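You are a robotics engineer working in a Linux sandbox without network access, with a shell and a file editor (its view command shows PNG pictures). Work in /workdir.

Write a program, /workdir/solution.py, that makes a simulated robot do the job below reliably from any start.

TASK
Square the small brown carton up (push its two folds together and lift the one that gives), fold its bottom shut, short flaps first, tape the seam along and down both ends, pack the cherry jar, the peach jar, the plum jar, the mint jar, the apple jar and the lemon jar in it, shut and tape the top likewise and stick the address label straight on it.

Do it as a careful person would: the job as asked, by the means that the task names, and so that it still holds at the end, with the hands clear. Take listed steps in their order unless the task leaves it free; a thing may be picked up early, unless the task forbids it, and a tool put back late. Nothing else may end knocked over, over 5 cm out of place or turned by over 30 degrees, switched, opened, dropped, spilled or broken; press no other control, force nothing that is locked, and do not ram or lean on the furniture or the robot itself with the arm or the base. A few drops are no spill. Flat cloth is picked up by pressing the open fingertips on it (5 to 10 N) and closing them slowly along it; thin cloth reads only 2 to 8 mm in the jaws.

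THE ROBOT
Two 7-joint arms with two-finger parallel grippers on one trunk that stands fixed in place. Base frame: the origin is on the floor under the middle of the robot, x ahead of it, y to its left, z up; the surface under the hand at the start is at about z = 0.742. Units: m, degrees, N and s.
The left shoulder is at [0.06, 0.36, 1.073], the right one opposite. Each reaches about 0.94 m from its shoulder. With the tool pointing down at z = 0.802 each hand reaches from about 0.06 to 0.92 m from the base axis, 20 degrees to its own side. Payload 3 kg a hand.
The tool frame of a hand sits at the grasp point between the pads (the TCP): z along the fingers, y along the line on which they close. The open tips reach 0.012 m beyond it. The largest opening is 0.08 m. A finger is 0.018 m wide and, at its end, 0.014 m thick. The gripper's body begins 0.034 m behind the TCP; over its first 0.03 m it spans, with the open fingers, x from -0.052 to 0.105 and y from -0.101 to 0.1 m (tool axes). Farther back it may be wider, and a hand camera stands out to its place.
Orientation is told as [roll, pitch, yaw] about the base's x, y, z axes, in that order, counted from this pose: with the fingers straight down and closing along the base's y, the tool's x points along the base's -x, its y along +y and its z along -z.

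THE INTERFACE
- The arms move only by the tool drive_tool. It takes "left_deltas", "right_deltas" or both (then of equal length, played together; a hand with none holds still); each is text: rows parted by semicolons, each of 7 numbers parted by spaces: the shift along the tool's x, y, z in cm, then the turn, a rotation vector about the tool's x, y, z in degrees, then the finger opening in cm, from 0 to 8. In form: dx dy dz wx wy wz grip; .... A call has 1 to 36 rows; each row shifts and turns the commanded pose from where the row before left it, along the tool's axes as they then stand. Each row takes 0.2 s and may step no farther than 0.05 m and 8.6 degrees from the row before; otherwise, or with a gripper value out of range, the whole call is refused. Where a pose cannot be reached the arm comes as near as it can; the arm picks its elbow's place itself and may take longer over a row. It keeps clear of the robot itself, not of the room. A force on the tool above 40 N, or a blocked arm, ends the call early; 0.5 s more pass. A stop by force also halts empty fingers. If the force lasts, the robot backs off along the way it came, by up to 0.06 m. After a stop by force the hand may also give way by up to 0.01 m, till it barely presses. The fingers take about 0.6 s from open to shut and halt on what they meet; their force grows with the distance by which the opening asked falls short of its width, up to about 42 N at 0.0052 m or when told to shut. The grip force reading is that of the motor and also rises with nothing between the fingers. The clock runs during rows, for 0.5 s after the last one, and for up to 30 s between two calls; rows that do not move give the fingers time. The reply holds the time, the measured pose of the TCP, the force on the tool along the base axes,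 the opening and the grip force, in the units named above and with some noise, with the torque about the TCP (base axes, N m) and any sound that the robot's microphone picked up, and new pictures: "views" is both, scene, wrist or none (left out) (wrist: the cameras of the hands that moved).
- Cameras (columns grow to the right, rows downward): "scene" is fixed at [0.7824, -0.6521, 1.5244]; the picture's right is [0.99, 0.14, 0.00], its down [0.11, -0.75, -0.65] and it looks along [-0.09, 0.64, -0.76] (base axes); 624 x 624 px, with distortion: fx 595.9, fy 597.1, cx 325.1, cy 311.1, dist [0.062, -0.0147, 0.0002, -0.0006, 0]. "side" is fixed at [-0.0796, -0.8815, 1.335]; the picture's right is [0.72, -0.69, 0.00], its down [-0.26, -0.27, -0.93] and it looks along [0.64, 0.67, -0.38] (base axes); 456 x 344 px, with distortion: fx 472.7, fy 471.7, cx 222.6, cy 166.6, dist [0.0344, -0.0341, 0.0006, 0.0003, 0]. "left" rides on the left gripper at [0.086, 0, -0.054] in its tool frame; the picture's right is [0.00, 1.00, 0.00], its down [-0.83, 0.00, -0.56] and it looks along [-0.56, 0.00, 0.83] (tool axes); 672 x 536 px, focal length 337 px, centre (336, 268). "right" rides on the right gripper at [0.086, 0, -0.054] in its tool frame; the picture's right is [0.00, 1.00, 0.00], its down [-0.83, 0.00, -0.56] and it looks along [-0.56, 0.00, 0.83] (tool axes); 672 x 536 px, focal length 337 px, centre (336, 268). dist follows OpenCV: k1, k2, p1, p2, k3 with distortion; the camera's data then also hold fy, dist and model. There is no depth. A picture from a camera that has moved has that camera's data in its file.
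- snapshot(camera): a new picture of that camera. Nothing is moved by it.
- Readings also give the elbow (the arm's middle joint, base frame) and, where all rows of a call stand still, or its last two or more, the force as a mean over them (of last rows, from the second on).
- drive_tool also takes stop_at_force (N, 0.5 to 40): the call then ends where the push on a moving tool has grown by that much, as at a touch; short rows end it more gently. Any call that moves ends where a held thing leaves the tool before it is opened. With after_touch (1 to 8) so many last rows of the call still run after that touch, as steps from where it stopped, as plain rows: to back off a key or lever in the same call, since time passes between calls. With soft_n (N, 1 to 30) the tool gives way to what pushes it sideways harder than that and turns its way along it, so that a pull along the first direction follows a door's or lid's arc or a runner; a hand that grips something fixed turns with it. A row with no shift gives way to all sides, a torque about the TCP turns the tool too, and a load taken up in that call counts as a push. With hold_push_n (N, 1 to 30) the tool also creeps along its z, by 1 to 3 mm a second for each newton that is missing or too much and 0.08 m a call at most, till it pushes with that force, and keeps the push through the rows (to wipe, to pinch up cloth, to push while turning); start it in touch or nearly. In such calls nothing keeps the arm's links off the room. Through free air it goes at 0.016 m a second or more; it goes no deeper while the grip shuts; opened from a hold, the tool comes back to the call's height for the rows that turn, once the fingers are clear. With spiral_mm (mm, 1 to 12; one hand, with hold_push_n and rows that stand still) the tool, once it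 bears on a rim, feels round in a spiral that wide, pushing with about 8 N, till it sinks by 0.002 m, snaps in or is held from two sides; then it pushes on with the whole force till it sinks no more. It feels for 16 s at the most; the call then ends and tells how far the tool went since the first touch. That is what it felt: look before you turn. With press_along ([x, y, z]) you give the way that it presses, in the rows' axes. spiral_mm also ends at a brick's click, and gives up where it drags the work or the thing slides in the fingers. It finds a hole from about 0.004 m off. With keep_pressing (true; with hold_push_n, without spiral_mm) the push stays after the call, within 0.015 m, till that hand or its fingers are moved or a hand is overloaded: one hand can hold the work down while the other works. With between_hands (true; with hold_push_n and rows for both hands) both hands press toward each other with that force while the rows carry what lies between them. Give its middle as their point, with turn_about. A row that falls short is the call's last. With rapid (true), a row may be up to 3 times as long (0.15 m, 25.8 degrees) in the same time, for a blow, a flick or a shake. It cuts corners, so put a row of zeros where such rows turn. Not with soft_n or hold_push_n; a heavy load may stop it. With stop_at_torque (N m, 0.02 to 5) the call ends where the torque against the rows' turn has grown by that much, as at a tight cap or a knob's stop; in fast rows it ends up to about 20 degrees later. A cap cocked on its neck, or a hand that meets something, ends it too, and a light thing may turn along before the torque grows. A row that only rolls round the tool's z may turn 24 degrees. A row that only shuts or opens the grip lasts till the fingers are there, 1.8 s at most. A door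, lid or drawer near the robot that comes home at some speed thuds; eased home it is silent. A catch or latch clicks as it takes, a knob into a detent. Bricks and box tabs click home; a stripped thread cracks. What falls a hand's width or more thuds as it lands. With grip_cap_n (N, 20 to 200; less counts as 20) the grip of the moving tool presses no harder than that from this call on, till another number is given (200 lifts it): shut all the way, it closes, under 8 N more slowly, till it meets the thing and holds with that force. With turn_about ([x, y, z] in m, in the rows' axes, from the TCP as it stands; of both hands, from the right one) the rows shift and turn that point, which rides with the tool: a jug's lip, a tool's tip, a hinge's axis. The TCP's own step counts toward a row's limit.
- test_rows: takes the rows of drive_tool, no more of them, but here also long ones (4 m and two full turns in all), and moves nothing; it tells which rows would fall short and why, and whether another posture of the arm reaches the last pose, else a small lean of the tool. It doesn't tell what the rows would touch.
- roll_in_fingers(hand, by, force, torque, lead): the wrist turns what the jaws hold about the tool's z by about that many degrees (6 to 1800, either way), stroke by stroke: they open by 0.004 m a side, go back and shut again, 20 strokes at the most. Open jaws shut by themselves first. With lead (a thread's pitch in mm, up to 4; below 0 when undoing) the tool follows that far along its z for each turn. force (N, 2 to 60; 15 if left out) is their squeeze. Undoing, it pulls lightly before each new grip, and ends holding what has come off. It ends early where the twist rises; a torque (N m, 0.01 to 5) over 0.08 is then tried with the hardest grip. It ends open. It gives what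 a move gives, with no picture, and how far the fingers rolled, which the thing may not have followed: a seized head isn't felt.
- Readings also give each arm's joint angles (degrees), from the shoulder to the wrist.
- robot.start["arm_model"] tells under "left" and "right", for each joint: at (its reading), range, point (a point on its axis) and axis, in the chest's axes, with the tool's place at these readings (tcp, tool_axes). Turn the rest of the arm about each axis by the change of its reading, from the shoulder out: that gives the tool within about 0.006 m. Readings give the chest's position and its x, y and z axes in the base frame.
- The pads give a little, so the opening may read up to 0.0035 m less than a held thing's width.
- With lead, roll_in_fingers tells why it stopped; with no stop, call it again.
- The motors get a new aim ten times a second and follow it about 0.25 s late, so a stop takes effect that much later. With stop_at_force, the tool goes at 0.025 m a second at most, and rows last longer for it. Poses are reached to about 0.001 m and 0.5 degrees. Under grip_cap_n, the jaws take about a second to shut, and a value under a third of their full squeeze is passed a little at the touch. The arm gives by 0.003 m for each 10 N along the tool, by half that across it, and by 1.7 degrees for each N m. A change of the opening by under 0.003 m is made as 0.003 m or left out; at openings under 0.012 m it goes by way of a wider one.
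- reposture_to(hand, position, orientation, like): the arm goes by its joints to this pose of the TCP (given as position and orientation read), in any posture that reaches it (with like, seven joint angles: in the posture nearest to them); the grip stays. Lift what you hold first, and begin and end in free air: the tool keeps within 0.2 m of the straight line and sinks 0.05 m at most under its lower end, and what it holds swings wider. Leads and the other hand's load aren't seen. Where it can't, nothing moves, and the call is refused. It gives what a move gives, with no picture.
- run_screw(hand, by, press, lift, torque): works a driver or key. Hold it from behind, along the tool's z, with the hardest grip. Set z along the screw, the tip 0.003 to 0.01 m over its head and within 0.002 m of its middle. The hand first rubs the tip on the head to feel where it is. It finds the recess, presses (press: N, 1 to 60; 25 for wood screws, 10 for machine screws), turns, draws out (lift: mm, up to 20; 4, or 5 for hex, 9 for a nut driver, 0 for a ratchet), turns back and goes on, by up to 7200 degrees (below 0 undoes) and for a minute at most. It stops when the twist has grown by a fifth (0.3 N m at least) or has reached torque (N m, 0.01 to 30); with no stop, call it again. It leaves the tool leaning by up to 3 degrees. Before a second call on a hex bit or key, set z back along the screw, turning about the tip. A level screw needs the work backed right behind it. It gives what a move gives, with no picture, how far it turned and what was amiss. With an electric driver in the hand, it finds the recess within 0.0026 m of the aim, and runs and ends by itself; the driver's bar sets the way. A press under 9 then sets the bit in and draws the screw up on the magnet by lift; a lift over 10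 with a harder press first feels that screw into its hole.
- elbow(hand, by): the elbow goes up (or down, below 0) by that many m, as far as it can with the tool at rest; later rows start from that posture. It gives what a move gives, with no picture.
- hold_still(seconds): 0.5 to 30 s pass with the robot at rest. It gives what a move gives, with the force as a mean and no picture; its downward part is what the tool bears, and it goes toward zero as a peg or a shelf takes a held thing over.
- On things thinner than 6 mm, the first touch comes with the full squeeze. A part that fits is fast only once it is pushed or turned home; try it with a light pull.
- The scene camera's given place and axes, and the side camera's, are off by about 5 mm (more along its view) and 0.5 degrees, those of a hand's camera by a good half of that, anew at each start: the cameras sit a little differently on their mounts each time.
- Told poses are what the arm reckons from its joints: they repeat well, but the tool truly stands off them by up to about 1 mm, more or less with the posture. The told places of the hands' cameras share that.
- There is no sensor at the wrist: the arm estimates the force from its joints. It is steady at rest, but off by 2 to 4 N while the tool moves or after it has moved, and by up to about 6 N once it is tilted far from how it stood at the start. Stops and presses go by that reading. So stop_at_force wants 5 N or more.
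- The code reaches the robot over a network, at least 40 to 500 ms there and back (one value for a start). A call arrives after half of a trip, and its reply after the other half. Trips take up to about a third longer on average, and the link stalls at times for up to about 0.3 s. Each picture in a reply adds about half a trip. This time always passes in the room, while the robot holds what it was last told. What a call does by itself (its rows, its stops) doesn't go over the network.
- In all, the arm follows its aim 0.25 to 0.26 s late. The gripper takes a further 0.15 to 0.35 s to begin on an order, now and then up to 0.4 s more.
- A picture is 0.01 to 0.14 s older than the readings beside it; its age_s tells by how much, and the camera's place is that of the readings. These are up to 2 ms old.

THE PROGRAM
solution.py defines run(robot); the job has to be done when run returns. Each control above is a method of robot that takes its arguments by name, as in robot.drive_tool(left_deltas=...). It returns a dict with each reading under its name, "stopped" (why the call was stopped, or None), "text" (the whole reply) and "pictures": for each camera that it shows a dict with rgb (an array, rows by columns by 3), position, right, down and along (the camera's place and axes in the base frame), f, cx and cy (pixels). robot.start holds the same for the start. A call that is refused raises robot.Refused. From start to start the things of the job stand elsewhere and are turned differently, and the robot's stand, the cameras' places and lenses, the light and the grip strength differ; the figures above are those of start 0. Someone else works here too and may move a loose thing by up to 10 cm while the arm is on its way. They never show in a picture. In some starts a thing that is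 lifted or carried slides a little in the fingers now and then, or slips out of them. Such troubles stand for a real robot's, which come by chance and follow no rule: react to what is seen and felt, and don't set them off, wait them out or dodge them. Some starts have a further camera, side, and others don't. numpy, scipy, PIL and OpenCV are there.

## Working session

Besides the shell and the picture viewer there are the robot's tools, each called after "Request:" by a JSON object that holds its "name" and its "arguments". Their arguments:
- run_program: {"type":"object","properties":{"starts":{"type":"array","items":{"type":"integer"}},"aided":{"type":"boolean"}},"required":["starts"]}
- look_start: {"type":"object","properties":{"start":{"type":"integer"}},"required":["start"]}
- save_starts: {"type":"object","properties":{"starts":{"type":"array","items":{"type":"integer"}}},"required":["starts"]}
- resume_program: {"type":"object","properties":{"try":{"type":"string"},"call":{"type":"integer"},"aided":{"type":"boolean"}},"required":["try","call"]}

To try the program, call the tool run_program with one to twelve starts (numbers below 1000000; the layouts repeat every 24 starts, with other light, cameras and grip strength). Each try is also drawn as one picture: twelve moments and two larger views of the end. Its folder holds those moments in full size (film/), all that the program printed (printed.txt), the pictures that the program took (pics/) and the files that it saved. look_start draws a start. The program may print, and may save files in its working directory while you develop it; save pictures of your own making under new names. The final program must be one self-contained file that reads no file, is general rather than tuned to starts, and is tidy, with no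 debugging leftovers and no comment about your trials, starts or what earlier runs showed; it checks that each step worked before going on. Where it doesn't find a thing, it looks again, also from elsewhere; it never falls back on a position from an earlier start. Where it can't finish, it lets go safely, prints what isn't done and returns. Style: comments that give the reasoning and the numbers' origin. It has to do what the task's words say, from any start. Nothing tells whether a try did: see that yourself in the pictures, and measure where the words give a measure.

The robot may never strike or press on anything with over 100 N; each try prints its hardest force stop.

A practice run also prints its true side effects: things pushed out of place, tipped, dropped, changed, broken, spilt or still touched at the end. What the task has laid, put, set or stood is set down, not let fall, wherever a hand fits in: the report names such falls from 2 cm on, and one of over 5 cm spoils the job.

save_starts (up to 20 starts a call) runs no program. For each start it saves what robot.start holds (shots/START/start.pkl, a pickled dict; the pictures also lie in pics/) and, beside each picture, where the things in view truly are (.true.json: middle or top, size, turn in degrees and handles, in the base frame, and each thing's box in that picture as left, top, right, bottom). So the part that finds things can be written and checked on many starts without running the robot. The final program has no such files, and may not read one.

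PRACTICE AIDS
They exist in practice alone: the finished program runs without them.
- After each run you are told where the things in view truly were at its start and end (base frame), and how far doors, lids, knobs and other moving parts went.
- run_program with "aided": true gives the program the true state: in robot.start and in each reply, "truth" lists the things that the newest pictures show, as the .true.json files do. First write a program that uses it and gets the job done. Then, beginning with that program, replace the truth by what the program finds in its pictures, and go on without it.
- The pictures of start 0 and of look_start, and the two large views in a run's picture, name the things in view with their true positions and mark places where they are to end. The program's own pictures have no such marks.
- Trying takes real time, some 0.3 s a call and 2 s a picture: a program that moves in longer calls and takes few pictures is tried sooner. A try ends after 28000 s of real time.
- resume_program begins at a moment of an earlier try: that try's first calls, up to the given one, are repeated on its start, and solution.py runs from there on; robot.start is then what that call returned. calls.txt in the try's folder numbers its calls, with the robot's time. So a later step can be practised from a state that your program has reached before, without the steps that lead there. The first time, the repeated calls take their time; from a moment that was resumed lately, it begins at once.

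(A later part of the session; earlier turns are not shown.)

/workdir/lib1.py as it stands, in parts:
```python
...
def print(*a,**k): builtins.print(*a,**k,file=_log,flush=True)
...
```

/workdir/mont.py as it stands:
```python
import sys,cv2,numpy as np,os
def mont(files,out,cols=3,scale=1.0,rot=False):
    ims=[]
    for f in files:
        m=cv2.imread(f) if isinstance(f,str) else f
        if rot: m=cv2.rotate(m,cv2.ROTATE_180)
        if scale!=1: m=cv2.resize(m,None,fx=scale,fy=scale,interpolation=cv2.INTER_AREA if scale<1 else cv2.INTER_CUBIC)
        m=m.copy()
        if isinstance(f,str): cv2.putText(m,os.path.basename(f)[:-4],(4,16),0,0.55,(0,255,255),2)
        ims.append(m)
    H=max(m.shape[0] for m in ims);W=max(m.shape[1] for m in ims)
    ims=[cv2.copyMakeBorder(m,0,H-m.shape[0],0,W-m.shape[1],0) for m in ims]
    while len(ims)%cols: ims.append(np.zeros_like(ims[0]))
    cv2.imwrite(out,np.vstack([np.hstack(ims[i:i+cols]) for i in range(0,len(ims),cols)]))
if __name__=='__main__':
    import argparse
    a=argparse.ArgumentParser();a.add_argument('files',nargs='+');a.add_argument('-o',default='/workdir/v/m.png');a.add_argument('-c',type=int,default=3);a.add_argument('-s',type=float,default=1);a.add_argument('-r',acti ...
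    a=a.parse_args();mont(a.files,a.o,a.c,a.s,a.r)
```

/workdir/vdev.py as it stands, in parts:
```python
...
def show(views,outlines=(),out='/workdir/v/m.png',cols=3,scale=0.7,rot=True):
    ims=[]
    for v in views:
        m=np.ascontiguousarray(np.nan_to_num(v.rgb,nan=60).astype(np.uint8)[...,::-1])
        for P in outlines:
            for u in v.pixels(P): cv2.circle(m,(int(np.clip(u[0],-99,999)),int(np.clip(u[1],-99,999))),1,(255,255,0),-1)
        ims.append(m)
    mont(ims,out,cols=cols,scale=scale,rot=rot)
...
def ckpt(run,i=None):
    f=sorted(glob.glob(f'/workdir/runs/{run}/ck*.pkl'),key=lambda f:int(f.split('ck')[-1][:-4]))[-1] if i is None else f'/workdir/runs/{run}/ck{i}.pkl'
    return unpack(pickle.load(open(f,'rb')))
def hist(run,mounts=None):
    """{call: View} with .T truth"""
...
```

```bash
cd /workdir; ./L 106_start183 | cut -c1-250 | tail -75
```

```text
resumed from 105_start183 10
== STEP 10 tape the top (call 466, t 798)
467 grip_gun:1528 RP |l 0.762,0.328,0.981 lag 0.0,0.0,0.4 F -2,-1,-0 g79.8/0 q2,32,1,86,-0,62,-74 
469 grip_gun:1528 RP |l 0.760,0.379,0.981 lag -0.0,0.4,-0.2 F -1,-3,1 g79.8/0 q-8,32,9,87,-5,62,-166 
  LOC find_gun:1515 gun_outline 0.7140 0.3671 12.5 [0.011] share 0.80
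471 grip_gun:1532  |l 0.762,0.378,0.840 lag -0.3,-0.1,0.2 F -2,-1,1 g79.8/0 q-4,39,2,104,-13,21,-158 
  LOC find_gun:1515 gun_outline 0.7144 0.3673 12.5 [0.011] share 0.96
473 grip_gun:1536  |l 0.763,0.378,0.780 lag -0.3,0.0,0.3 F -2,-2,0 g49.6/0 q-3,46,1,101,-14,16,-157 
474 grip_gun:1537  |l 0.763,0.378,0.766 lag -0.4,0.1,0.2 F -1,-2,-0 g49.6/0 q-3,48,1,100,-15,16,-156 
475 grip_gun:1538  |l 0.763,0.379,0.760 lag -0.2,0.6,0.0 F -1,-2,0 g49.6/0 q-3,49,1,100,-15,15,-156 
476 grip_gun:1539  |l 0.763,0.378,0.760 lag -0.6,0.0,0.4 F -2,-1,1 g22.0/28 q-2,49,0,100,-13,15,-158 
  HUB [298 290 282 278 272 268 258 396 246 246]
478 carry_gun:1557  |l 0.764,0.378,0.782 lag 0.5,0.2,2.3 F -2,-2,2 g25.2/0 q-3,46,1,101,-13,16,-158 K0 ROL 0.8,0.7,2.6 T-0.01 
479 carry_gun:1558  |l 0.763,0.378,0.960 lag -0.3,-0.2,0.3 F -1,-1,-2 g22.0/28 q-5,27,4,104,-9,34,-162 K0 ROL -0.1,0.6,-0.9 T0.35 
480 carry_gun:1559 RP |l 0.620,0.277,1.100 lag -0.3,0.1,-0.1 F 1,-2,-4 g22.0/28 q10,14,-1,93,-1,91,-160 
481 bring_gun:1570  |l 0.448,0.027,1.079 lag -0.5,-0.2,-0.1 F -0,1,-2 g22.0/27 q21,-18,14,149,124,40,-137 K0 ROL 0.5,0.3,0.1 T-0.15 
  HUB [242 246 244 240 228 214 320 174 154 134]
483 put_gun_back:1579  |l 0.621,0.277,1.100 lag 0.6,0.6,-0.4 F 2,-4,-3 g22.0/29 q9,15,-0,93,-0,92,-160 K0 ROL -0.0,-0.6,-1.2 T0.01 
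484 put_gun_back:1580 RP |l 0.763,0.378,0.960 lag -0.5,0.1,-0.4 F -1,-2,-4 g22.0/28 q-14,27,14,104,-16,34,-158 
485 put_gun_back:1581  |l 0.762,0.378,0.803 lag -0.8,0.3,1.3 F -1,0,-0 g22.0/28 q-10,44,8,102,-24,18,-150 K0 ROL -0.7,0.9,4.0 T-0.04 
486 put_gun_back:1584  |l 0.763,0.378,0.797 lag -0.6,-0.4,1.3 F -1,0,0 g22.0/28 q-10,44,7,102,-24,18,-150 K0 ROL -1.0,-0.1,4.3 T-0.12 
487 put_gun_back:1584  |l 0.763,0.378,0.792 lag -0.6,-0.1,1.6 F -2,-0,0 g22.0/28 q-9,45,7,102,-25,17,-150 K0 ROL -0.7,0.5,4.9 T-0.29 
488 put_gun_back:1584  |l 0.763,0.378,0.785 lag -0.1,0.2,0.8 F -1,0,1 g22.0/28 q-9,46,7,101,-25,16,-150 K0 ROL -0.2,0.6,4.1 T-0.09 
489 put_gun_back:1584  |l 0.763,0.378,0.784 lag -0.2,-0.2,6.0 F -4,-0,8 g22.0/28 q-9,46,7,101,-25,17,-150 K0 ROL -0.3,0.4,8.3 T-0.29 
490 put_gun_back:1585  |l 0.762,0.378,0.784 lag -1.1,-0.3,5.9 F -2,-1,2 g49.9/0 q-9,46,7,101,-25,17,-149 K0 ROL -1.1,0.7,8.1 T0.01 
491 put_gun_back:1587  |l 0.763,0.379,0.979 lag -0.6,0.6,0.6 F -0,-2,-1 g49.9/0 q-16,26,17,103,-18,36,-157 
492 grip_gun:1528 RP |l 0.764,0.327,0.981 lag -0.1,-0.2,-0.1 F -1,-0,1 g49.9/0 q2,33,1,85,-0,62,-75 
494 grip_gun:1528 RP |l 0.763,0.379,0.981 lag -0.1,0.7,0.2 F -1,-2,1 g49.9/0 q-7,32,7,86,-4,62,-167 
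  LOC find_gun:1515 gun_outline 0.7138 0.3649 12.5 [0.011] share 0.79
496 grip_gun:1532  |l 0.762,0.376,0.840 lag -0.4,0.5,-0.2 F -1,-1,1 g80.0/0 q-4,39,3,104,-13,21,-158 
  LOC find_gun:1515 gun_outline 0.7142 0.3653 12.3 [0.011] share 0.98
498 grip_gun:1536  |l 0.763,0.376,0.780 lag 0.3,0.1,0.5 F -1,-2,2 g49.9/0 q-4,46,2,101,-14,17,-157 
499 grip_gun:1537  |l 0.763,0.376,0.766 lag -0.5,0.5,-0.1 F -1,-2,2 g49.9/0 q-2,48,0,100,-12,15,-158 
500 grip_gun:1538  |l 0.763,0.376,0.760 lag -0.4,0.3,-0.2 F -1,-2,4 g49.9/0 q-2,49,0,100,-13,15,-158 
501 grip_gun:1539  |l 0.762,0.376,0.760 lag -0.7,-0.1,0.2 F -2,-0,3 g22.0/28 q-2,49,1,100,-13,15,-158 
  HUB [296 286 282 276 272 264 256 394 242 244]
503 carry_gun:1557  |l 0.762,0.376,0.780 lag -1.4,0.2,-0.1 F -3,0,-3 g22.0/28 q-3,46,1,102,-13,16,-158 K0 ROL -1.3,0.4,0.3 T0.22 
504 carry_gun:1558  |l 0.763,0.377,0.961 lag -0.3,0.7,0.5 F -1,-2,-0 g0.0/22 q-5,26,5,104,-10,33,-162 K0 ROL -0.2,0.3,0.4 T-0.07 heard: thud STOP stopped in row 6 (left hand): the held thing left the tool; the commanded pose is no
505 carry_gun:1564  |r 0.649,0.036,0.851 lag -0.7,1.2,9.5 F -8,-6,31 g79.5/0 q-1,73,50,58,-10,83,-114 
506 carry_gun:1565  |l 0.762,0.376,1.000 lag -0.9,-0.3,0.3 F -1,-1,0 g80.0/0 q-6,23,5,103,-9,38,-163 
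507 grip_gun:1528 RP |l 0.812,0.337,0.981 lag -0.2,0.3,0.4 F -0,-0,1 g80.0/0 q2,44,-1,67,1,70,-76 
509 grip_gun:1528 RP |l 0.811,0.387,0.981 lag -0.3,-0.0,-0.3 F 0,0,0 g80.0/0 q-4,43,3,68,-2,69,-169 
  LOC find_gun:1515 gun_outline 0.6917 0.2847 31.1 [0.011] share 0.50
511 grip_gun:1528 RP |l 0.773,0.328,0.981 lag -0.1,-0.1,-0.5 F -1,-1,2 g80.0/0 q3,34,0,83,0,63,-75 
513 grip_gun:1528 RP |l 0.773,0.379,0.981 lag 0.6,-0.0,-0.5 F -2,-2,-0 g80.0/0 q-8,34,8,83,-5,63,-167 
  LOC find_gun:1515 gun_outline 0.6882 0.2876 29.5 [0.011] share 0.56
515 grip_gun:1528 RP |l 0.832,0.340,0.981 lag 0.0,-0.6,-0.4 F -1,-1,2 g80.0/0 q2,50,-1,56,1,74,-77 
517 grip_gun:1528 RP |l 0.831,0.391,0.981 lag 0.1,-0.3,0.2 F 0,-1,0 g80.0/0 q-4,49,4,58,-3,73,-169 
  LOC find_gun:1515 gun_outline 0.6670 0.2783 -151.1 [0.011] share 0.61
519 grip_gun:1528 RP |l 0.793,0.332,0.981 lag -0.1,-0.1,0.1 F 0,1,1 g80.0/0 q2,39,0,75,0,66,-76 
521 grip_gun:1528 RP |l 0.793,0.383,0.980 lag 0.6,0.0,-0.7 F 0,-3,1 g80.0/0 q-4,39,3,75,-2,66,-168 
  LOC find_gun:1515 gun_outline 0.6836 0.2926 29.1 [0.011] share 0.56
523 grip_gun:1528 RP |l 0.852,0.344,0.981 lag 0.2,-0.3,0.0 F -2,-1,1 g80.0/0 q2,58,-1,41,1,81,-77 
525 grip_gun:1528 RP |l 0.851,0.396,0.980 lag 0.3,-0.2,-0.6 F 0,1,0 g80.0/0 q-5,58,6,42,-5,80,-169 
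  LOC find_gun:1515 gun_outline 0.6814 0.2955 28.4 [0.011] share 0.50
527 grip_gun:1528 RP |l 0.813,0.336,0.980 lag 0.1,-0.5,-0.9 F -1,0,1 g80.0/0 q3,43,-1,68,1,69,-76 
529 grip_gun:1528 RP |l 0.812,0.387,0.980 lag -0.1,-0.1,-0.9 F -1,-1,1 g80.0/0 q-4,43,2,68,-2,69,-169 
  LOC find_gun:1515 gun_outline 0.6610 0.2863 -151.6 [0.011] share 0.65
== TROUBLE the tape gun cannot be picked up ['tape:1687', 'carry_gun:1555', 'grip_gun:1543']
    TRUTH box 0.6230 0.0285 0.7890 psi 22.7 age 70 ctn [0.654, -0.042, 0.789] y-157.0 t90 lebo 90 lewa 89 frbo 90 bawa 91 leto 90 rito 90 frto 90 bato 90
    cherr 0.635,0.002,0.773 peach 0.615,0.053,0.773 plum  0.652,0.093,0.777 mint  0.676,0.033,0.777 apple 0.599,-0.039,0.777 lemon 0.574,0.021,0.777 addre 0.760,-0.345,0.817 y-90.0 t0 red t 0.714,0.366,0.790 y12.0 t0
```

```bash
cd /workdir && cat > v/x.py <<'E'
from vdev import *
H=hist('106_start183',ckpt('105_start183')['arms']['mounts'])
print(list(H))
show([H[n] for n in (493,508,510,512,514,522)],[],cols=3,scale=0.7,rot=False)
print(H[510].T['red tape gun'])
E
OMP_NUM_THREADS=1 timeout 200 python3 - < v/x.py; grep -l "heard: thud" runs/*/log.txt | wc -l; grep -h "carry_gun.*left the tool\|bring_gun.*left the tool\|put_gun_back.*left the tool\|roll.*left the tool" runs/*/log.txt | cut -c1-70 | wc -l;  grep  "carry_gun.*left the tool\|bring_gun.*left the tool\|put_gun_back.*left the tool\|roll.*left the tool" runs/*/log.txt | cut -c1-90
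```

```text
[468, 470, 472, 477, 482, 493, 495, 497, 502, 508, 510, 512, 514, 516, 518, 520, 522, 524, 526, 528, 530]
{'name': 'red tape gun', 'centre': [0.802, 0.402, 0.791], 'size': [0.307, 0.125, 0.058], 'yaw': 12.0, 'tilt': 0, 'foot_top_z': [0.761, 0.821], 'handles': [[0.714, 0.366, 0.79]], 'n': 503}
10
2
runs/103_start168/log.txt:503 put_gun_back:1564  |l 0.726,0.321,0.801 lag 2.3,0.1,21.4 F 1
runs/106_start183/log.txt:504 carry_gun:1558  |l 0.763,0.377,0.961 lag -0.3,0.7,0.5 F -1,-
```

View /workdir/v/m.png

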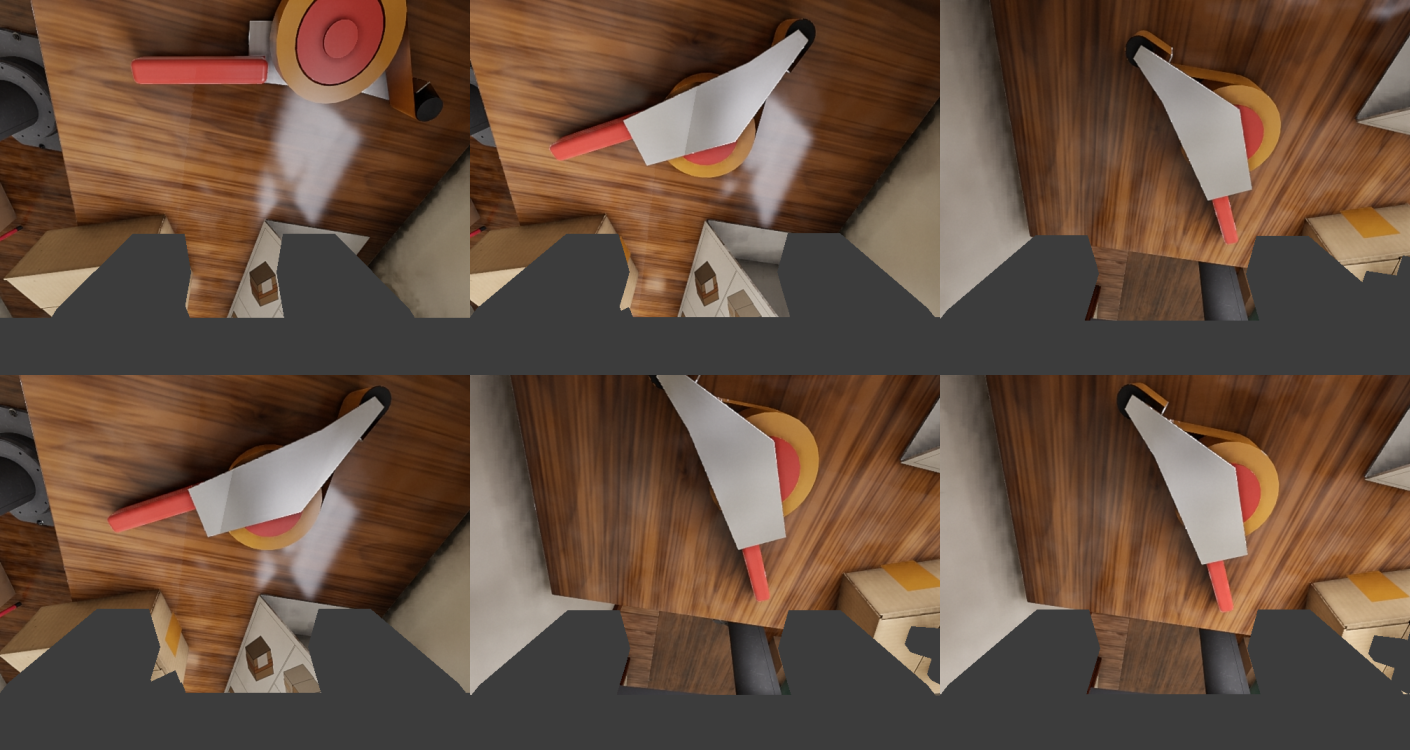

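```bash
cd /workdir && ls -d runs/*_start* | wc -l; grep -l "== END OK\|== TROUBLE" runs/*/log.txt | wc -l; grep "left the tool" runs/*/log.txt | sed 's/log.txt://' | awk '{print $1,$2,$3,$4, ($0 ~ /thud/ ? "thud":"")}' | cut -c6-; echo; for d in runs/*/; do if [ ! -f $d/log.txt ] && [ -f $d/printed.txt ]; then echo "$d $(head -c 130 $d/printed.txt | tr '\n' ' ')"; fi; done | grep -v "is packed" | tail -20
```

```text
240
137
052_start7/76 take_jar:971 |r 0.900,-0.192,0.822 
052_start7/== TROUBLE stopped in 
058_start17/50 swing_to:963 |l 0.656,0.300,0.878 
058_start17/== TROUBLE stopped in 
078_start101/452 fetch_gun:1367 |l 0.713,0.304,1.018 
078_start106/182 fetch_gun:1366 |l 0.693,0.468,0.903 
078_start96/367 pack_jar:1573 |l 0.651,0.393,0.892 
078_start97/52 set_aside:1141 |l 0.719,0.382,0.844 
078_start97/91 set_aside:1141 |r 0.901,-0.146,0.880 
078_start98/295 pack_jar:1573 |r 0.661,-0.288,0.927 
078_start98/306 pack_jar:1573 |r 0.684,-0.326,0.933 thud
081_start101/453 fetch_gun:1401 RP |l 
081_start101/472 fetch_gun:1400 |l 0.739,0.286,0.907 
083_start112/295 pack_jar:1618 |l 0.752,0.373,0.830 
083_start112/305 take_jar:1151 |l 0.753,0.377,0.822 
083_start114/83 set_aside:1175 |r 0.887,-0.179,0.888 
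083_start114/374 pack_jar:1618 |r 0.645,-0.244,0.907 
083_start115/311 pack_jar:1618 |l 0.588,0.379,0.913 
083_start115/371 take_jar:1151 |r 0.589,-0.368,0.822 
083_start116/298 take_jar:1151 |l 0.824,0.292,0.822 
086_start116/22 |l 0.629,0.261,0.904 lag 
086_start116/skip cherry stopped in 
086_start2/68 |r 0.658,-0.287,0.903 lag 
086_start2/skip mint stopped in 
102_start147/54 take_jar:1261 |l 0.722,0.244,0.811 
102_start155/37 set_down:1293 |r 0.622,-0.194,0.880 
103_start168/355 pack_jar:1785 |r 0.637,-0.400,0.913 
103_start168/503 put_gun_back:1564 |l 0.726,0.321,0.801 
103_start174/23 set_down:1303 |l 0.635,0.386,0.880 
105_start177/350 lift_jar:1290 |r 0.621,-0.304,0.821 
105_start183/373 pack_jar:1801 |r 0.617,-0.326,0.932 thud
105_start183/404 pack_jar:1801 |r 0.652,-0.388,0.915 
105_start185/62 lift_jar:1290 |l 0.741,0.275,0.810 
106_start183/504 carry_gun:1558 |l 0.763,0.377,0.961 thud

runs/003_start0/ ['Refused', 'start'] left [0.7198, -0.0001, 1.0004] [0.3, -24.9, -0.1] [-1.5, 1.6, 0.0] [25.7, 30.4, 5.2, 93.0, -24.9, 37.4, 46.9]
runs/004_start2/ right [0.6203, -0.0797, 1.0802] [-0.2, 0.1, -0.1] [-0.6, -0.3, -1.0] [15.0, 13.7, 12.8, 99.5, -3.4, 67.3, 29.0] None left [0.6198,
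runs/005_start2/    l [0.6415, 0.2296, 0.8572] [0.1, 8.2, -89.2] F [-2.7, -2.3, -0.3] T [0.34, -0.13, 0.12] g 0.0499 0.1 [7, 27, 8, 115, -17, 41, -
runs/074_start14/ 18.8 0.0 20.4 0.0 20.5 0.1 20.5 0.0 0.0 
runs/074_start15/ 26.7 0.0 7.8 0.0 29.3 0.0 29.3 0.2 26.8 
runs/074_start20/ 19.4 0.0 19.8 0.0 19.7 0.0 19.5 0.1 5.2 
runs/085_start124/ Stopped: the mint jar slipped out and is not to be seen standing. Not done: square the carton up; stand it bottom up; spread the l
runs/089_start133/ Stopped: no way to grip the cherry jar. Not done: pack the jars; fold the top shut; tape the top; stick the label on. 
runs/098_start146/ Stopped: stopped in row 8 (left hand): the arm was blocked (forearm on something outside); the commanded pose is now the measured 
runs/098_start147/ Stopped: stopped in row 2 (right hand): the arm was blocked (forearm on something outside); the commanded pose is now the measured
runs/098_start151/ Stopped: stopped in row 13 (right hand): the force on the tool passed its limit at 44 N (the readings are from after the stop); th
runs/098_start153/ Stopped: left hand out of reach, approached as far as the arm can: row 3 (row 3: the arm is stretched; short by 0.005 m and 0.0 de
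runs/098_start155/ Stopped: not all the jars are seen to stand in the carton. Not done: pack the jars; fold the top shut; tape the top; stick the lab
```

```bash
cd /workdir && grep -E "g2[4-9]\.[0-9]/0 |g[1-9][0-9]?\.[0-9]/0 " runs/*/log.txt | grep -E "carry_gun|bring_gun|take_gun|put_gun_back:[0-9]+ +\|l.* g2" | grep -v "g[4-8][0-9]\." | cut -c6-140 | head -20; echo; grep -c HUB runs/{09,10}*/log.txt | awk -F: '$2>4' 
```

```text
105_start183/log.txt:478 carry_gun:1556  |l 0.764,0.377,0.783 lag 0.3,-0.9,2.8 F -0,-2,1 g25.5/0 q-3,46,1,101,-14,16,-157 K0 ROL 0.1,-0
106_start183/log.txt:478 carry_gun:1557  |l 0.764,0.378,0.782 lag 0.5,0.2,2.3 F -2,-2,2 g25.2/0 q-3,46,1,101,-13,16,-158 K0 ROL 0.8,0.7

runs/103_start156/log.txt:8
runs/103_start168/log.txt:5
```

```bash
cd /workdir && ./mk final && cp solution.py final_107.py && ./mk 11
```

```text
(no output)
```

Request:
{"name": "run_program", "arguments": {"starts": [187,188,189,190,191,192,193,194,195,196,197,198], "aided": true}}

```text
start 187: the program ran to its end; ended at 1081 s after 568 calls; force stops 0; side effects: none; picture: runs/107_start187/film.png
truly, at the start (base frame, m): small brown carton middle [0.659, 0.08, 0.744], turned -93.0 degrees; cherry jar middle [0.656, 0.253, 0.77], turned 75.0 degrees; small brown carton inside top [0.62, 0.082, 0.82], turned -93.0 degrees; peach jar middle [0.755, 0.27, 0.77], turned -137.0 degrees; plum jar middle [0.895, 0.249, 0.77], turned 172.0 degrees; mint jar middle [0.591, -0.202, 0.77], turned -74.0 degrees; apple jar middle [0.689, -0.201, 0.77], turned 47.0 degrees; lemon jar middle [0.779, -0.286, 0.77], turned -161.0 degrees; address label middle [0.892, -0.333, 0.817], turned -64.0 degrees; small brown carton left bottom flap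 middle [0.581, 0.114, 0.75], turned to 0.0 degrees (shut 90.0, open 0.0); small brown carton front bottom flap middle [0.576, 0.085, 0.744], turned to 0.0 degrees (shut 90.0, open 0.0); small brown carton left wall middle [0.661, 0.11, 0.75], turned to 2.0 degrees (shut 90.0, open 0.0); small brown carton right bottom flap middle [0.569, -0.095, 0.746], turned to -0.0 degrees (shut 90.0, open 0.0); small brown carton back bottom flap middle [0.567, -0.065, 0.753], turned to 0.0 degrees (shut 90.0, open 0.0); small brown carton left top flap middle [0.741, 0.105, 0.75], turned to 0.0 degrees (shut 90.0, open 0.0); small brown carton back wall middle [0.651, -0.07, 0.753], turned to 178.0 degrees (shut 90.0, open 0.0)
truly, at the end (base frame, m): small brown carton middle [0.64, -0.042, 0.789], turned -160.0 degrees; cherry jar middle [0.624, 0.004, 0.773], turned 92.0 degrees; small brown carton inside top [0.613, 0.03, 0.75], turned -160.0 degrees; peach jar middle [0.604, 0.055, 0.773], turned -123.0 degrees; plum jar middle [0.646, 0.094, 0.777], turned -143.0 degrees; mint jar middle [0.664, 0.032, 0.777], turned -108.0 degrees; apple jar middle [0.584, -0.034, 0.777], turned -169.0 degrees; lemon jar middle [0.563, 0.027, 0.777], turned 34.0 degrees; address label middle [0.622, -0.002, 0.837], turned -68.0 degrees; small brown carton back top flap middle [0.599, 0.066, 0.835], turned to 90.1 degrees (shut 90.0, open 0.0); small brown carton back wall middle [0.586, 0.102, 0.789], turned to 90.6 degrees (shut 90.0, open 0.0); small brown carton left top flap middle [0.677, 0.053, 0.831], turned to 89.8 degrees (shut 90.0, open 0.0); small brown carton right top flap middle [0.548, 0.006, 0.831], turned to 89.8 degrees (shut 90.0, open 0.0); small brown carton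 front top flap middle [0.627, -0.006, 0.835], turned to 90.2 degrees (shut 90.0, open 0.0); red tape gun middle [0.81, 0.423, 0.771], turned -11.0 degrees
truly, parts that move: small brown carton left bottom flap turns from 90 (shut) to 0 (open) degrees: 0 at the start, 0 to 109.4 on the way, 89.7 at the end; small brown carton front bottom flap turns from 90 (shut) to 0 (open) degrees: 0 at the start, -149.5 to 90.3 on the way, 90 at the end; small brown carton left wall turns from 90 (shut) to 0 (open) degrees: 2 at the start, 2 to 135 on the way, 89.4 at the end; small brown carton right bottom flap turns from 90 (shut) to 0 (open) degrees: -0 at the start, -0 to 109.5 on the way, 89.7 at the end; small brown carton back bottom flap turns from 90 (shut) to 0 (open) degrees: 0 at the start, -148.2 to 90.3 on the way, 90 at the end; small brown carton left top flap turns from 90 (shut) to 0 (open) degrees: 0 at the start, -1.3 to 103.7 on the way, 89.8 at the end; small brown carton back wall turns from 90 (shut) to 0 (open) degrees: 178 at the start, 45 to 178 on the way, 90.6 at the end; small brown carton front top flap turns from 90 (shut) to 0 (open) degrees: 0 at the start, -148.2 to 90.3 on the way, 90.2 at the end

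start 188: the program ran to its end; ended at 1031 s after 535 calls; force stops 0; side effects: none; picture: runs/107_start188/film.png
truly, at the start (base frame, m): small brown carton middle [0.719, 0.081, 0.744], turned -97.0 degrees; cherry jar middle [0.628, 0.261, 0.77], turned 161.0 degrees; small brown carton inside top [0.679, 0.086, 0.82], turned -97.0 degrees; peach jar middle [0.729, 0.295, 0.77], turned -90.0 degrees; plum jar middle [0.823, 0.292, 0.77], turned -84.0 degrees; mint jar middle [0.674, -0.364, 0.77], turned 160.0 degrees; apple jar middle [0.633, -0.207, 0.77], turned 70.0 degrees; lemon jar middle [0.755, -0.215, 0.77], turned -62.0 degrees; address label middle [0.757, -0.335, 0.817], turned -90.0 degrees; small brown carton right bottom flap middle [0.618, -0.088, 0.746], turned to -0.0 degrees (shut 90.0, open 0.0); small brown carton back bottom flap middle [0.618, -0.058, 0.753], turned to 0.0 degrees (shut 90.0, open 0.0); small brown carton right wall middle [0.697, -0.098, 0.746], turned to 2.0 degrees (shut 90.0, open 0.0); small brown carton left bottom flap middle [0.643, 0.121, 0.75], turned to 0.0 degrees (shut 90.0, open 0.0); small brown carton back wall middle [0.701, -0.068, 0.753], turned to 178.0 degrees (shut 90.0, open 0.0); small brown carton front bottom flap middle [0.636, 0.091, 0.744], turned to 0.0 degrees (shut 90.0, open 0.0); label feeder middle [0.783, -0.335, 0.779], turned -90.0 degrees
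truly, at the end (base frame, m): small brown carton middle [0.636, -0.049, 0.789], turned -161.0 degrees; cherry jar middle [0.618, 0.001, 0.773], turned -172.0 degrees; small brown carton inside top [0.61, 0.023, 0.75], turned -161.0 degrees; peach jar middle [0.599, 0.051, 0.773], turned -153.0 degrees; plum jar middle [0.638, 0.089, 0.777], turned -59.0 degrees; mint jar middle [0.658, 0.028, 0.777], turned -180.0 degrees; apple jar middle [0.579, -0.036, 0.777], turned -128.0 degrees; lemon jar middle [0.555, 0.024, 0.777], turned 88.0 degrees; address label middle [0.62, -0.008, 0.837], turned -70.0 degrees; small brown carton back top flap middle [0.598, 0.06, 0.835], turned to 90.1 degrees (shut 90.0, open 0.0); label feeder middle [0.783, -0.335, 0.779], turned -90.0 degrees; small brown carton back wall middle [0.585, 0.096, 0.789], turned to 90.0 degrees (shut 90.0, open 0.0); red tape gun middle [0.782, 0.443, 0.771], turned -2.0 degrees; small brown carton left top flap middle [0.675, 0.046, 0.831], turned to 89.8 degrees (shut 90.0, open 0.0); small brown carton front top flap middle [0.623, -0.013, 0.835], turned to 90.2 degrees (shut 90.0, open 0.0); small brown carton right top flap middle [0.546, 0.0, 0.831], turned to 89.8 degrees (shut 90.0, open 0.0)
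truly, parts that move: small brown carton right bottom flap turns from 90 (shut) to 0 (open) degrees: -0 at the start, -0 to 109.9 on the way, 89.7 at the end; small brown carton back bottom flap turns from 90 (shut) to 0 (open) degrees: 0 at the start, -150.6 to 90.3 on the way, 90 at the end; small brown carton right wall turns from 90 (shut) to 0 (open) degrees: 2 at the start, 2 to 135 on the way, 90 at the end; small brown carton left bottom flap turns from 90 (shut) to 0 (open) degrees: 0 at the start, 0 to 109.2 on the way, 89.7 at the end; small brown carton back wall turns from 90 (shut) to 0 (open) degrees: 178 at the start, 45 to 178 on the way, 90 at the end; small brown carton front bottom flap turns from 90 (shut) to 0 (open) degrees: 0 at the start, -148.1 to 90.3 on the way, 90 at the end; small brown carton left wall turns from 90 (shut) to 0 (open) degrees: 2 at the start, 2 to 135 on the way, 90 at the end; small brown carton left top flap turns from 90 (shut) to 0 (open) degrees: 0 at the start, -1.3 to 102.4 on the way, 89.8 at the end

start 189: the program ran to its end; ended at 1273 s after 564 calls; force stops 1, the hardest at 43 N; side effects: none; picture: runs/107_start189/film.png
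truly, at the start (base frame, m): small brown carton middle [0.71, 0.195, 0.744], turned -90.0 degrees; cherry jar middle [0.625, 0.345, 0.77], turned -127.0 degrees; small brown carton inside top [0.67, 0.195, 0.82], turned -90.0 degrees; peach jar middle [0.727, 0.365, 0.77], turned -98.0 degrees; plum jar middle [0.809, 0.365, 0.77], turned -91.0 degrees; mint jar middle [0.622, -0.149, 0.77], turned 130.0 degrees; apple jar middle [0.613, -0.232, 0.77], turned 102.0 degrees; lemon jar middle [0.731, -0.11, 0.77], turned 94.0 degrees; address label middle [0.76, -0.245, 0.817], turned -90.0 degrees; small brown carton right bottom flap middle [0.63, 0.015, 0.746], turned to -0.0 degrees (shut 90.0, open 0.0); small brown carton back bottom flap middle [0.626, 0.045, 0.753], turned to 0.0 degrees (shut 90.0, open 0.0); small brown carton left bottom flap middle [0.63, 0.225, 0.75], turned to 0.0 degrees (shut 90.0, open 0.0); small brown carton front bottom flap middle [0.626, 0.195, 0.744], turned to 0.0 degrees (shut 90.0, open 0.0); small brown carton right wall middle [0.71, 0.014, 0.746], turned to 2.0 degrees (shut 90.0, open 0.0); label feeder middle [0.786, -0.245, 0.779], turned -90.0 degrees; small brown carton back wall middle [0.71, 0.045, 0.753], turned to 178.0 degrees (shut 90.0, open 0.0)
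truly, at the end (base frame, m): small brown carton middle [0.637, -0.036, 0.789], turned -159.0 degrees; cherry jar middle [0.619, 0.013, 0.773], turned 54.0 degrees; peach jar middle [0.6, 0.063, 0.773], turned -135.0 degrees; plum jar middle [0.637, 0.102, 0.777], turned -69.0 degrees; lemon jar middle [0.559, 0.036, 0.777], turned -175.0 degrees; address label middle [0.626, 0.003, 0.837], turned -69.0 degrees; label feeder middle [0.786, -0.245, 0.779], turned -90.0 degrees; red tape gun middle [0.763, 0.496, 0.771], turned 9.0 degrees; small brown carton back wall middle [0.582, 0.108, 0.789], turned to 90.1 degrees (shut 90.0, open 0.0); small brown carton back top flap middle [0.596, 0.072, 0.835], turned to 90.1 degrees (shut 90.0, open 0.0); small brown carton front top flap middle [0.623, 0.0, 0.835], turned to 90.2 degrees (shut 90.0, open 0.0); small brown carton right top flap middle [0.545, 0.012, 0.831], turned to 89.8 degrees (shut 90.0, open 0.0); small brown carton right wall middle [0.509, -0.002, 0.789], turned to 89.9 degrees (shut 90.0, open 0.0); small brown carton left top flap middle [0.674, 0.06, 0.831], turned to 89.8 degrees (shut 90.0, open 0.0)
truly, parts that move: small brown carton right bottom flap turns from 90 (shut) to 0 (open) degrees: -0 at the start, -0 to 110.9 on the way, 89.7 at the end; small brown carton back bottom flap turns from 90 (shut) to 0 (open) degrees: 0 at the start, -151 to 90.3 on the way, 90 at the end; small brown carton left bottom flap turns from 90 (shut) to 0 (open) degrees: 0 at the start, 0 to 109.1 on the way, 89.7 at the end; small brown carton front bottom flap turns from 90 (shut) to 0 (open) degrees: 0 at the start, -147.6 to 90.3 on the way, 90 at the end; small brown carton right wall turns from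 90 (shut) to 0 (open) degrees: 2 at the start, 2 to 135 on the way, 89.9 at the end; small brown carton back wall turns from 90 (shut) to 0 (open) degrees: 178 at the start, 45 to 178 on the way, 90.1 at the end; small brown carton left wall turns from 90 (shut) to 0 (open) degrees: 2 at the start, 2 to 135 on the way, 89.9 at the end; small brown carton left top flap turns from 90 (shut) to 0 (open) degrees: 0 at the start, -1.1 to 104.4 on the way, 89.8 at the end

start 190: the program ran to its end; ended at 951 s after 550 calls; force stops 0; side effects: none; picture: runs/107_start190/film.png
truly, at the start (base frame, m): small brown carton middle [0.717, 0.096, 0.744], turned -91.0 degrees; cherry jar middle [0.606, 0.252, 0.77], turned -53.0 degrees; small brown carton inside top [0.677, 0.097, 0.82], turned -91.0 degrees; peach jar middle [0.68, 0.242, 0.77], turned -95.0 degrees; plum jar middle [0.764, 0.249, 0.77], turned 76.0 degrees; mint jar middle [0.665, -0.329, 0.77], turned -163.0 degrees; apple jar middle [0.703, -0.209, 0.77], turned -83.0 degrees; lemon jar middle [0.633, -0.226, 0.77], turned -171.0 degrees; address label middle [0.841, -0.287, 0.817], turned -96.0 degrees; small brown carton right bottom flap middle [0.634, -0.082, 0.746], turned to -0.0 degrees (shut 90.0, open 0.0); small brown carton back bottom flap middle [0.63, -0.052, 0.753], turned to 0.0 degrees (shut 90.0, open 0.0); red tape gun middle [0.762, 0.412, 0.771], turned -12.0 degrees; small brown carton left bottom flap middle [0.638, 0.128, 0.75], turned to 0.0 degrees (shut 90.0, open 0.0); small brown carton right wall middle [0.714, -0.084, 0.746], turned to 2.0 degrees (shut 90.0, open 0.0); small brown carton left wall middle [0.718, 0.126, 0.75], turned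 to 2.0 degrees (shut 90.0, open 0.0); small brown carton back wall middle [0.714, -0.054, 0.753], turned to 178.0 degrees (shut 90.0, open 0.0)
truly, at the end (base frame, m): small brown carton middle [0.65, -0.042, 0.789], turned -158.0 degrees; cherry jar middle [0.629, 0.0, 0.773], turned -32.0 degrees; small brown carton inside top [0.622, 0.029, 0.75], turned -158.0 degrees; peach jar middle [0.61, 0.052, 0.773], turned -78.0 degrees; plum jar middle [0.649, 0.094, 0.777], turned 100.0 degrees; mint jar middle [0.67, 0.033, 0.777], turned -145.0 degrees; apple jar middle [0.588, -0.038, 0.777], turned 100.0 degrees; lemon jar middle [0.567, 0.023, 0.777], turned 62.0 degrees; address label middle [0.634, -0.002, 0.837], turned -68.0 degrees; small brown carton back top flap middle [0.607, 0.064, 0.835], turned to 90.2 degrees (shut 90.0, open 0.0); small brown carton back wall middle [0.593, 0.1, 0.789], turned to 90.6 degrees (shut 90.0, open 0.0); red tape gun middle [0.763, 0.406, 0.771], turned -14.0 degrees; small brown carton left top flap middle [0.685, 0.054, 0.831], turned to 89.9 degrees (shut 90.0, open 0.0); small brown carton right top flap middle [0.558, 0.004, 0.831], turned to 89.9 degrees (shut 90.0, open 0.0); small brown carton front top flap middle [0.636, -0.007, 0.835], turned to 90.2 degrees (shut 90.0, open 0.0); small brown carton right wall middle [0.522, -0.01, 0.789], turned to 89.4 degrees (shut 90.0, open 0.0)
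truly, parts that move: small brown carton right bottom flap turns from 90 (shut) to 0 (open) degrees: -0 at the start, -0 to 109.1 on the way, 89.7 at the end; small brown carton back bottom flap turns from 90 (shut) to 0 (open) degrees: 0 at the start, -150.1 to 90.3 on the way, 90 at the end; small brown carton left bottom flap turns from 90 (shut) to 0 (open) degrees: 0 at the start, 0 to 110.3 on the way, 89.7 at the end; small brown carton right wall turns from 90 (shut) to 0 (open) degrees: 2 at the start, 2 to 135 on the way, 89.4 at the end; small brown carton left wall turns from 90 (shut) to 0 (open) degrees: 2 at the start, 2 to 135 on the way, 89.4 at the end; small brown carton back wall turns from 90 (shut) to 0 (open) degrees: 178 at the start, 45 to 178 on the way, 90.6 at the end; small brown carton left top flap turns from 90 (shut) to 0 (open) degrees: 0 at the start, -0.9 to 101.9 on the way, 89.9 at the end; small brown carton front bottom flap turns from 90 (shut) to 0 (open) degrees: 0 at the start, -148.4 to 90.3 on the way, 90 at the end

start 191: the program ran to its end; ended at 1163 s after 563 calls; force stops 0; side effects: none; picture: runs/107_start191/film.png
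truly, at the start (base frame, m): small brown carton middle [0.71, 0.095, 0.744], turned -90.0 degrees; cherry jar middle [0.607, 0.237, 0.77], turned -176.0 degrees; small brown carton inside top [0.67, 0.095, 0.82], turned -90.0 degrees; peach jar middle [0.727, 0.265, 0.77], turned -98.0 degrees; plum jar middle [0.809, 0.265, 0.77], turned -91.0 degrees; mint jar middle [0.635, -0.288, 0.77], turned -60.0 degrees; apple jar middle [0.727, -0.23, 0.77], turned -77.0 degrees; lemon jar middle [0.809, -0.23, 0.77], turned -100.0 degrees; address label middle [0.76, -0.345, 0.817], turned -90.0 degrees; small brown carton left bottom flap middle [0.63, 0.125, 0.75], turned to 0.0 degrees (shut 90.0, open 0.0); small brown carton right bottom flap middle [0.63, -0.085, 0.746], turned to -0.0 degrees (shut 90.0, open 0.0); small brown carton back bottom flap middle [0.626, -0.055, 0.753], turned to 0.0 degrees (shut 90.0, open 0.0); small brown carton front bottom flap middle [0.626, 0.095, 0.744], turned to 0.0 degrees (shut 90.0, open 0.0); small brown carton right wall middle [0.71, -0.086, 0.746], turned to 2.0 degrees (shut 90.0, open 0.0); small brown carton left wall middle [0.71, 0.125, 0.75], turned to 2.0 degrees (shut 90.0, open 0.0); label feeder middle [0.786, -0.345, 0.779], turned -90.0 degrees
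truly, at the end (base frame, m): small brown carton middle [0.642, -0.046, 0.789], turned -160.0 degrees; cherry jar middle [0.623, 0.001, 0.773], turned -134.0 degrees; small brown carton inside top [0.616, 0.026, 0.75], turned -160.0 degrees; peach jar middle [0.605, 0.052, 0.773], turned -120.0 degrees; plum jar middle [0.643, 0.092, 0.777], turned -59.0 degrees; mint jar middle [0.666, 0.031, 0.777], turned -40.0 degrees; apple jar middle [0.587, -0.037, 0.777], turned 139.0 degrees; lemon jar middle [0.564, 0.025, 0.777], turned 45.0 degrees; address label middle [0.628, -0.006, 0.837], turned -69.0 degrees; small brown carton back top flap middle [0.601, 0.062, 0.835], turned to 90.1 degrees (shut 90.0, open 0.0); label feeder middle [0.786, -0.345, 0.779], turned -90.0 degrees; small brown carton back wall middle [0.588, 0.098, 0.789], turned to 90.8 degrees (shut 90.0, open 0.0); red tape gun middle [0.761, 0.396, 0.771], turned 9.0 degrees; small brown carton left top flap middle [0.68, 0.049, 0.831], turned to 89.8 degrees (shut 90.0, open 0.0); small brown carton right top flap middle [0.55, 0.003, 0.831], turned to 89.8 degrees (shut 90.0, open 0.0); small brown carton front top flap middle [0.629, -0.01, 0.835], turned to 90.1 degrees (shut 90.0, open 0.0)
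truly, parts that move: small brown carton left bottom flap turns from 90 (shut) to 0 (open) degrees: 0 at the start, 0 to 109.1 on the way, 89.7 at the end; small brown carton right bottom flap turns from 90 (shut) to 0 (open) degrees: -0 at the start, -0 to 109.6 on the way, 89.7 at the end; small brown carton back bottom flap turns from 90 (shut) to 0 (open) degrees: 0 at the start, -149.5 to 90.3 on the way, 90 at the end; small brown carton front bottom flap turns from 90 (shut) to 0 (open) degrees: 0 at the start, -148.9 to 90.3 on the way, 90 at the end; small brown carton right wall turns from 90 (shut) to 0 (open) degrees: 2 at the start, 2 to 135 on the way, 89.2 at the end; small brown carton left wall turns from 90 (shut) to 0 (open) degrees: 2 at the start, 2 to 135 on the way, 89.2 at the end; small brown carton left top flap turns from 90 (shut) to 0 (open) degrees: 0 at the start, -0.9 to 103.4 on the way, 89.8 at the end; small brown carton front top flap turns from 90 (shut) to 0 (open) degrees: 0 at the start, -148 to 90.3 on the way, 90.1 at the end

start 192: the program ran to its end; ended at 1116 s after 581 calls; force stops 0; side effects: none; picture: runs/107_start192/film.png
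truly, at the start (base frame, m): small brown carton middle [0.71, 0.045, 0.744], turned -90.0 degrees; cherry jar middle [0.645, 0.215, 0.77], turned -105.0 degrees; small brown carton inside top [0.67, 0.045, 0.82], turned -90.0 degrees; peach jar middle [0.736, 0.18, 0.77], turned -87.0 degrees; plum jar middle [0.809, 0.215, 0.77], turned -91.0 degrees; mint jar middle [0.636, -0.4, 0.77], turned -87.0 degrees; apple jar middle [0.667, -0.257, 0.77], turned -166.0 degrees; lemon jar middle [0.897, -0.303, 0.77], turned -11.0 degrees; address label middle [0.76, -0.395, 0.817], turned -90.0 degrees; small brown carton left bottom flap middle [0.63, 0.075, 0.75], turned to 0.0 degrees (shut 90.0, open 0.0); small brown carton front bottom flap middle [0.626, 0.045, 0.744], turned to 0.0 degrees (shut 90.0, open 0.0); small brown carton left wall middle [0.71, 0.075, 0.75], turned to 2.0 degrees (shut 90.0, open 0.0); small brown carton left top flap middle [0.79, 0.075, 0.75], turned to 0.0 degrees (shut 90.0, open 0.0); small brown carton right bottom flap middle [0.63, -0.135, 0.746], turned to -0.0 degrees (shut 90.0, open 0.0); small brown carton front top flap middle [0.794, 0.045, 0.744], turned to 0.0 degrees (shut 90.0, open 0.0); small brown carton back bottom flap middle [0.626, -0.105, 0.753], turned to 0.0 degrees (shut 90.0, open 0.0)
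truly, at the end (base frame, m): small brown carton middle [0.637, -0.044, 0.789], turned -160.0 degrees; small brown carton inside top [0.611, 0.028, 0.75], turned -160.0 degrees; peach jar middle [0.602, 0.051, 0.773], turned -102.0 degrees; plum jar middle [0.638, 0.09, 0.777], turned 29.0 degrees; mint jar middle [0.665, 0.03, 0.777], turned -62.0 degrees; apple jar middle [0.583, -0.037, 0.777], turned 6.0 degrees; lemon jar middle [0.559, 0.024, 0.777], turned 97.0 degrees; address label middle [0.623, -0.004, 0.837], turned -70.0 degrees; small brown carton back top flap middle [0.597, 0.064, 0.835], turned to 90.1 degrees (shut 90.0, open 0.0); small brown carton back wall middle [0.584, 0.1, 0.789], turned to 90.3 degrees (shut 90.0, open 0.0); small brown carton left top flap middle [0.675, 0.051, 0.831], turned to 89.8 degrees (shut 90.0, open 0.0); small brown carton right top flap middle [0.546, 0.004, 0.831], turned to 89.8 degrees (shut 90.0, open 0.0); label feeder middle [0.786, -0.395, 0.779], turned -90.0 degrees; red tape gun middle [0.762, 0.346, 0.771], turned 9.0 degrees; small brown carton front top flap middle [0.624, -0.009, 0.835], turned to 90.2 degrees (shut 90.0, open 0.0); small brown carton back bottom flap middle [0.597, 0.064, 0.744], turned to 90.0 degrees (shut 90.0, open 0.0)
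truly, parts that move: small brown carton left bottom flap turns from 90 (shut) to 0 (open) degrees: 0 at the start, 0 to 109.5 on the way, 89.7 at the end; small brown carton front bottom flap turns from 90 (shut) to 0 (open) degrees: 0 at the start, -148.1 to 90.3 on the way, 90 at the end; small brown carton left wall turns from 90 (shut) to 0 (open) degrees: 2 at the start, 2 to 135 on the way, 89.7 at the end; small brown carton left top flap turns from 90 (shut) to 0 (open) degrees: 0 at the start, -1.1 to 102.8 on the way, 89.8 at the end; small brown carton right bottom flap turns from 90 (shut) to 0 (open) degrees: -0 at the start, -0 to 108.8 on the way, 89.7 at the end; small brown carton front top flap turns from 90 (shut) to 0 (open) degrees: 0 at the start, -147.7 to 90.3 on the way, 90.2 at the end; small brown carton back bottom flap turns from 90 (shut) to 0 (open) degrees: 0 at the start, -150 to 90.3 on the way, 90 at the end; small brown carton right wall turns from 90 (shut) to 0 (open) degrees: 2 at the start, 2 to 135 on the way, 89.7 at the end

start 193: the program ran to its end; ended at 1131 s after 559 calls; force stops 0; side effects: none; picture: runs/107_start193/film.png
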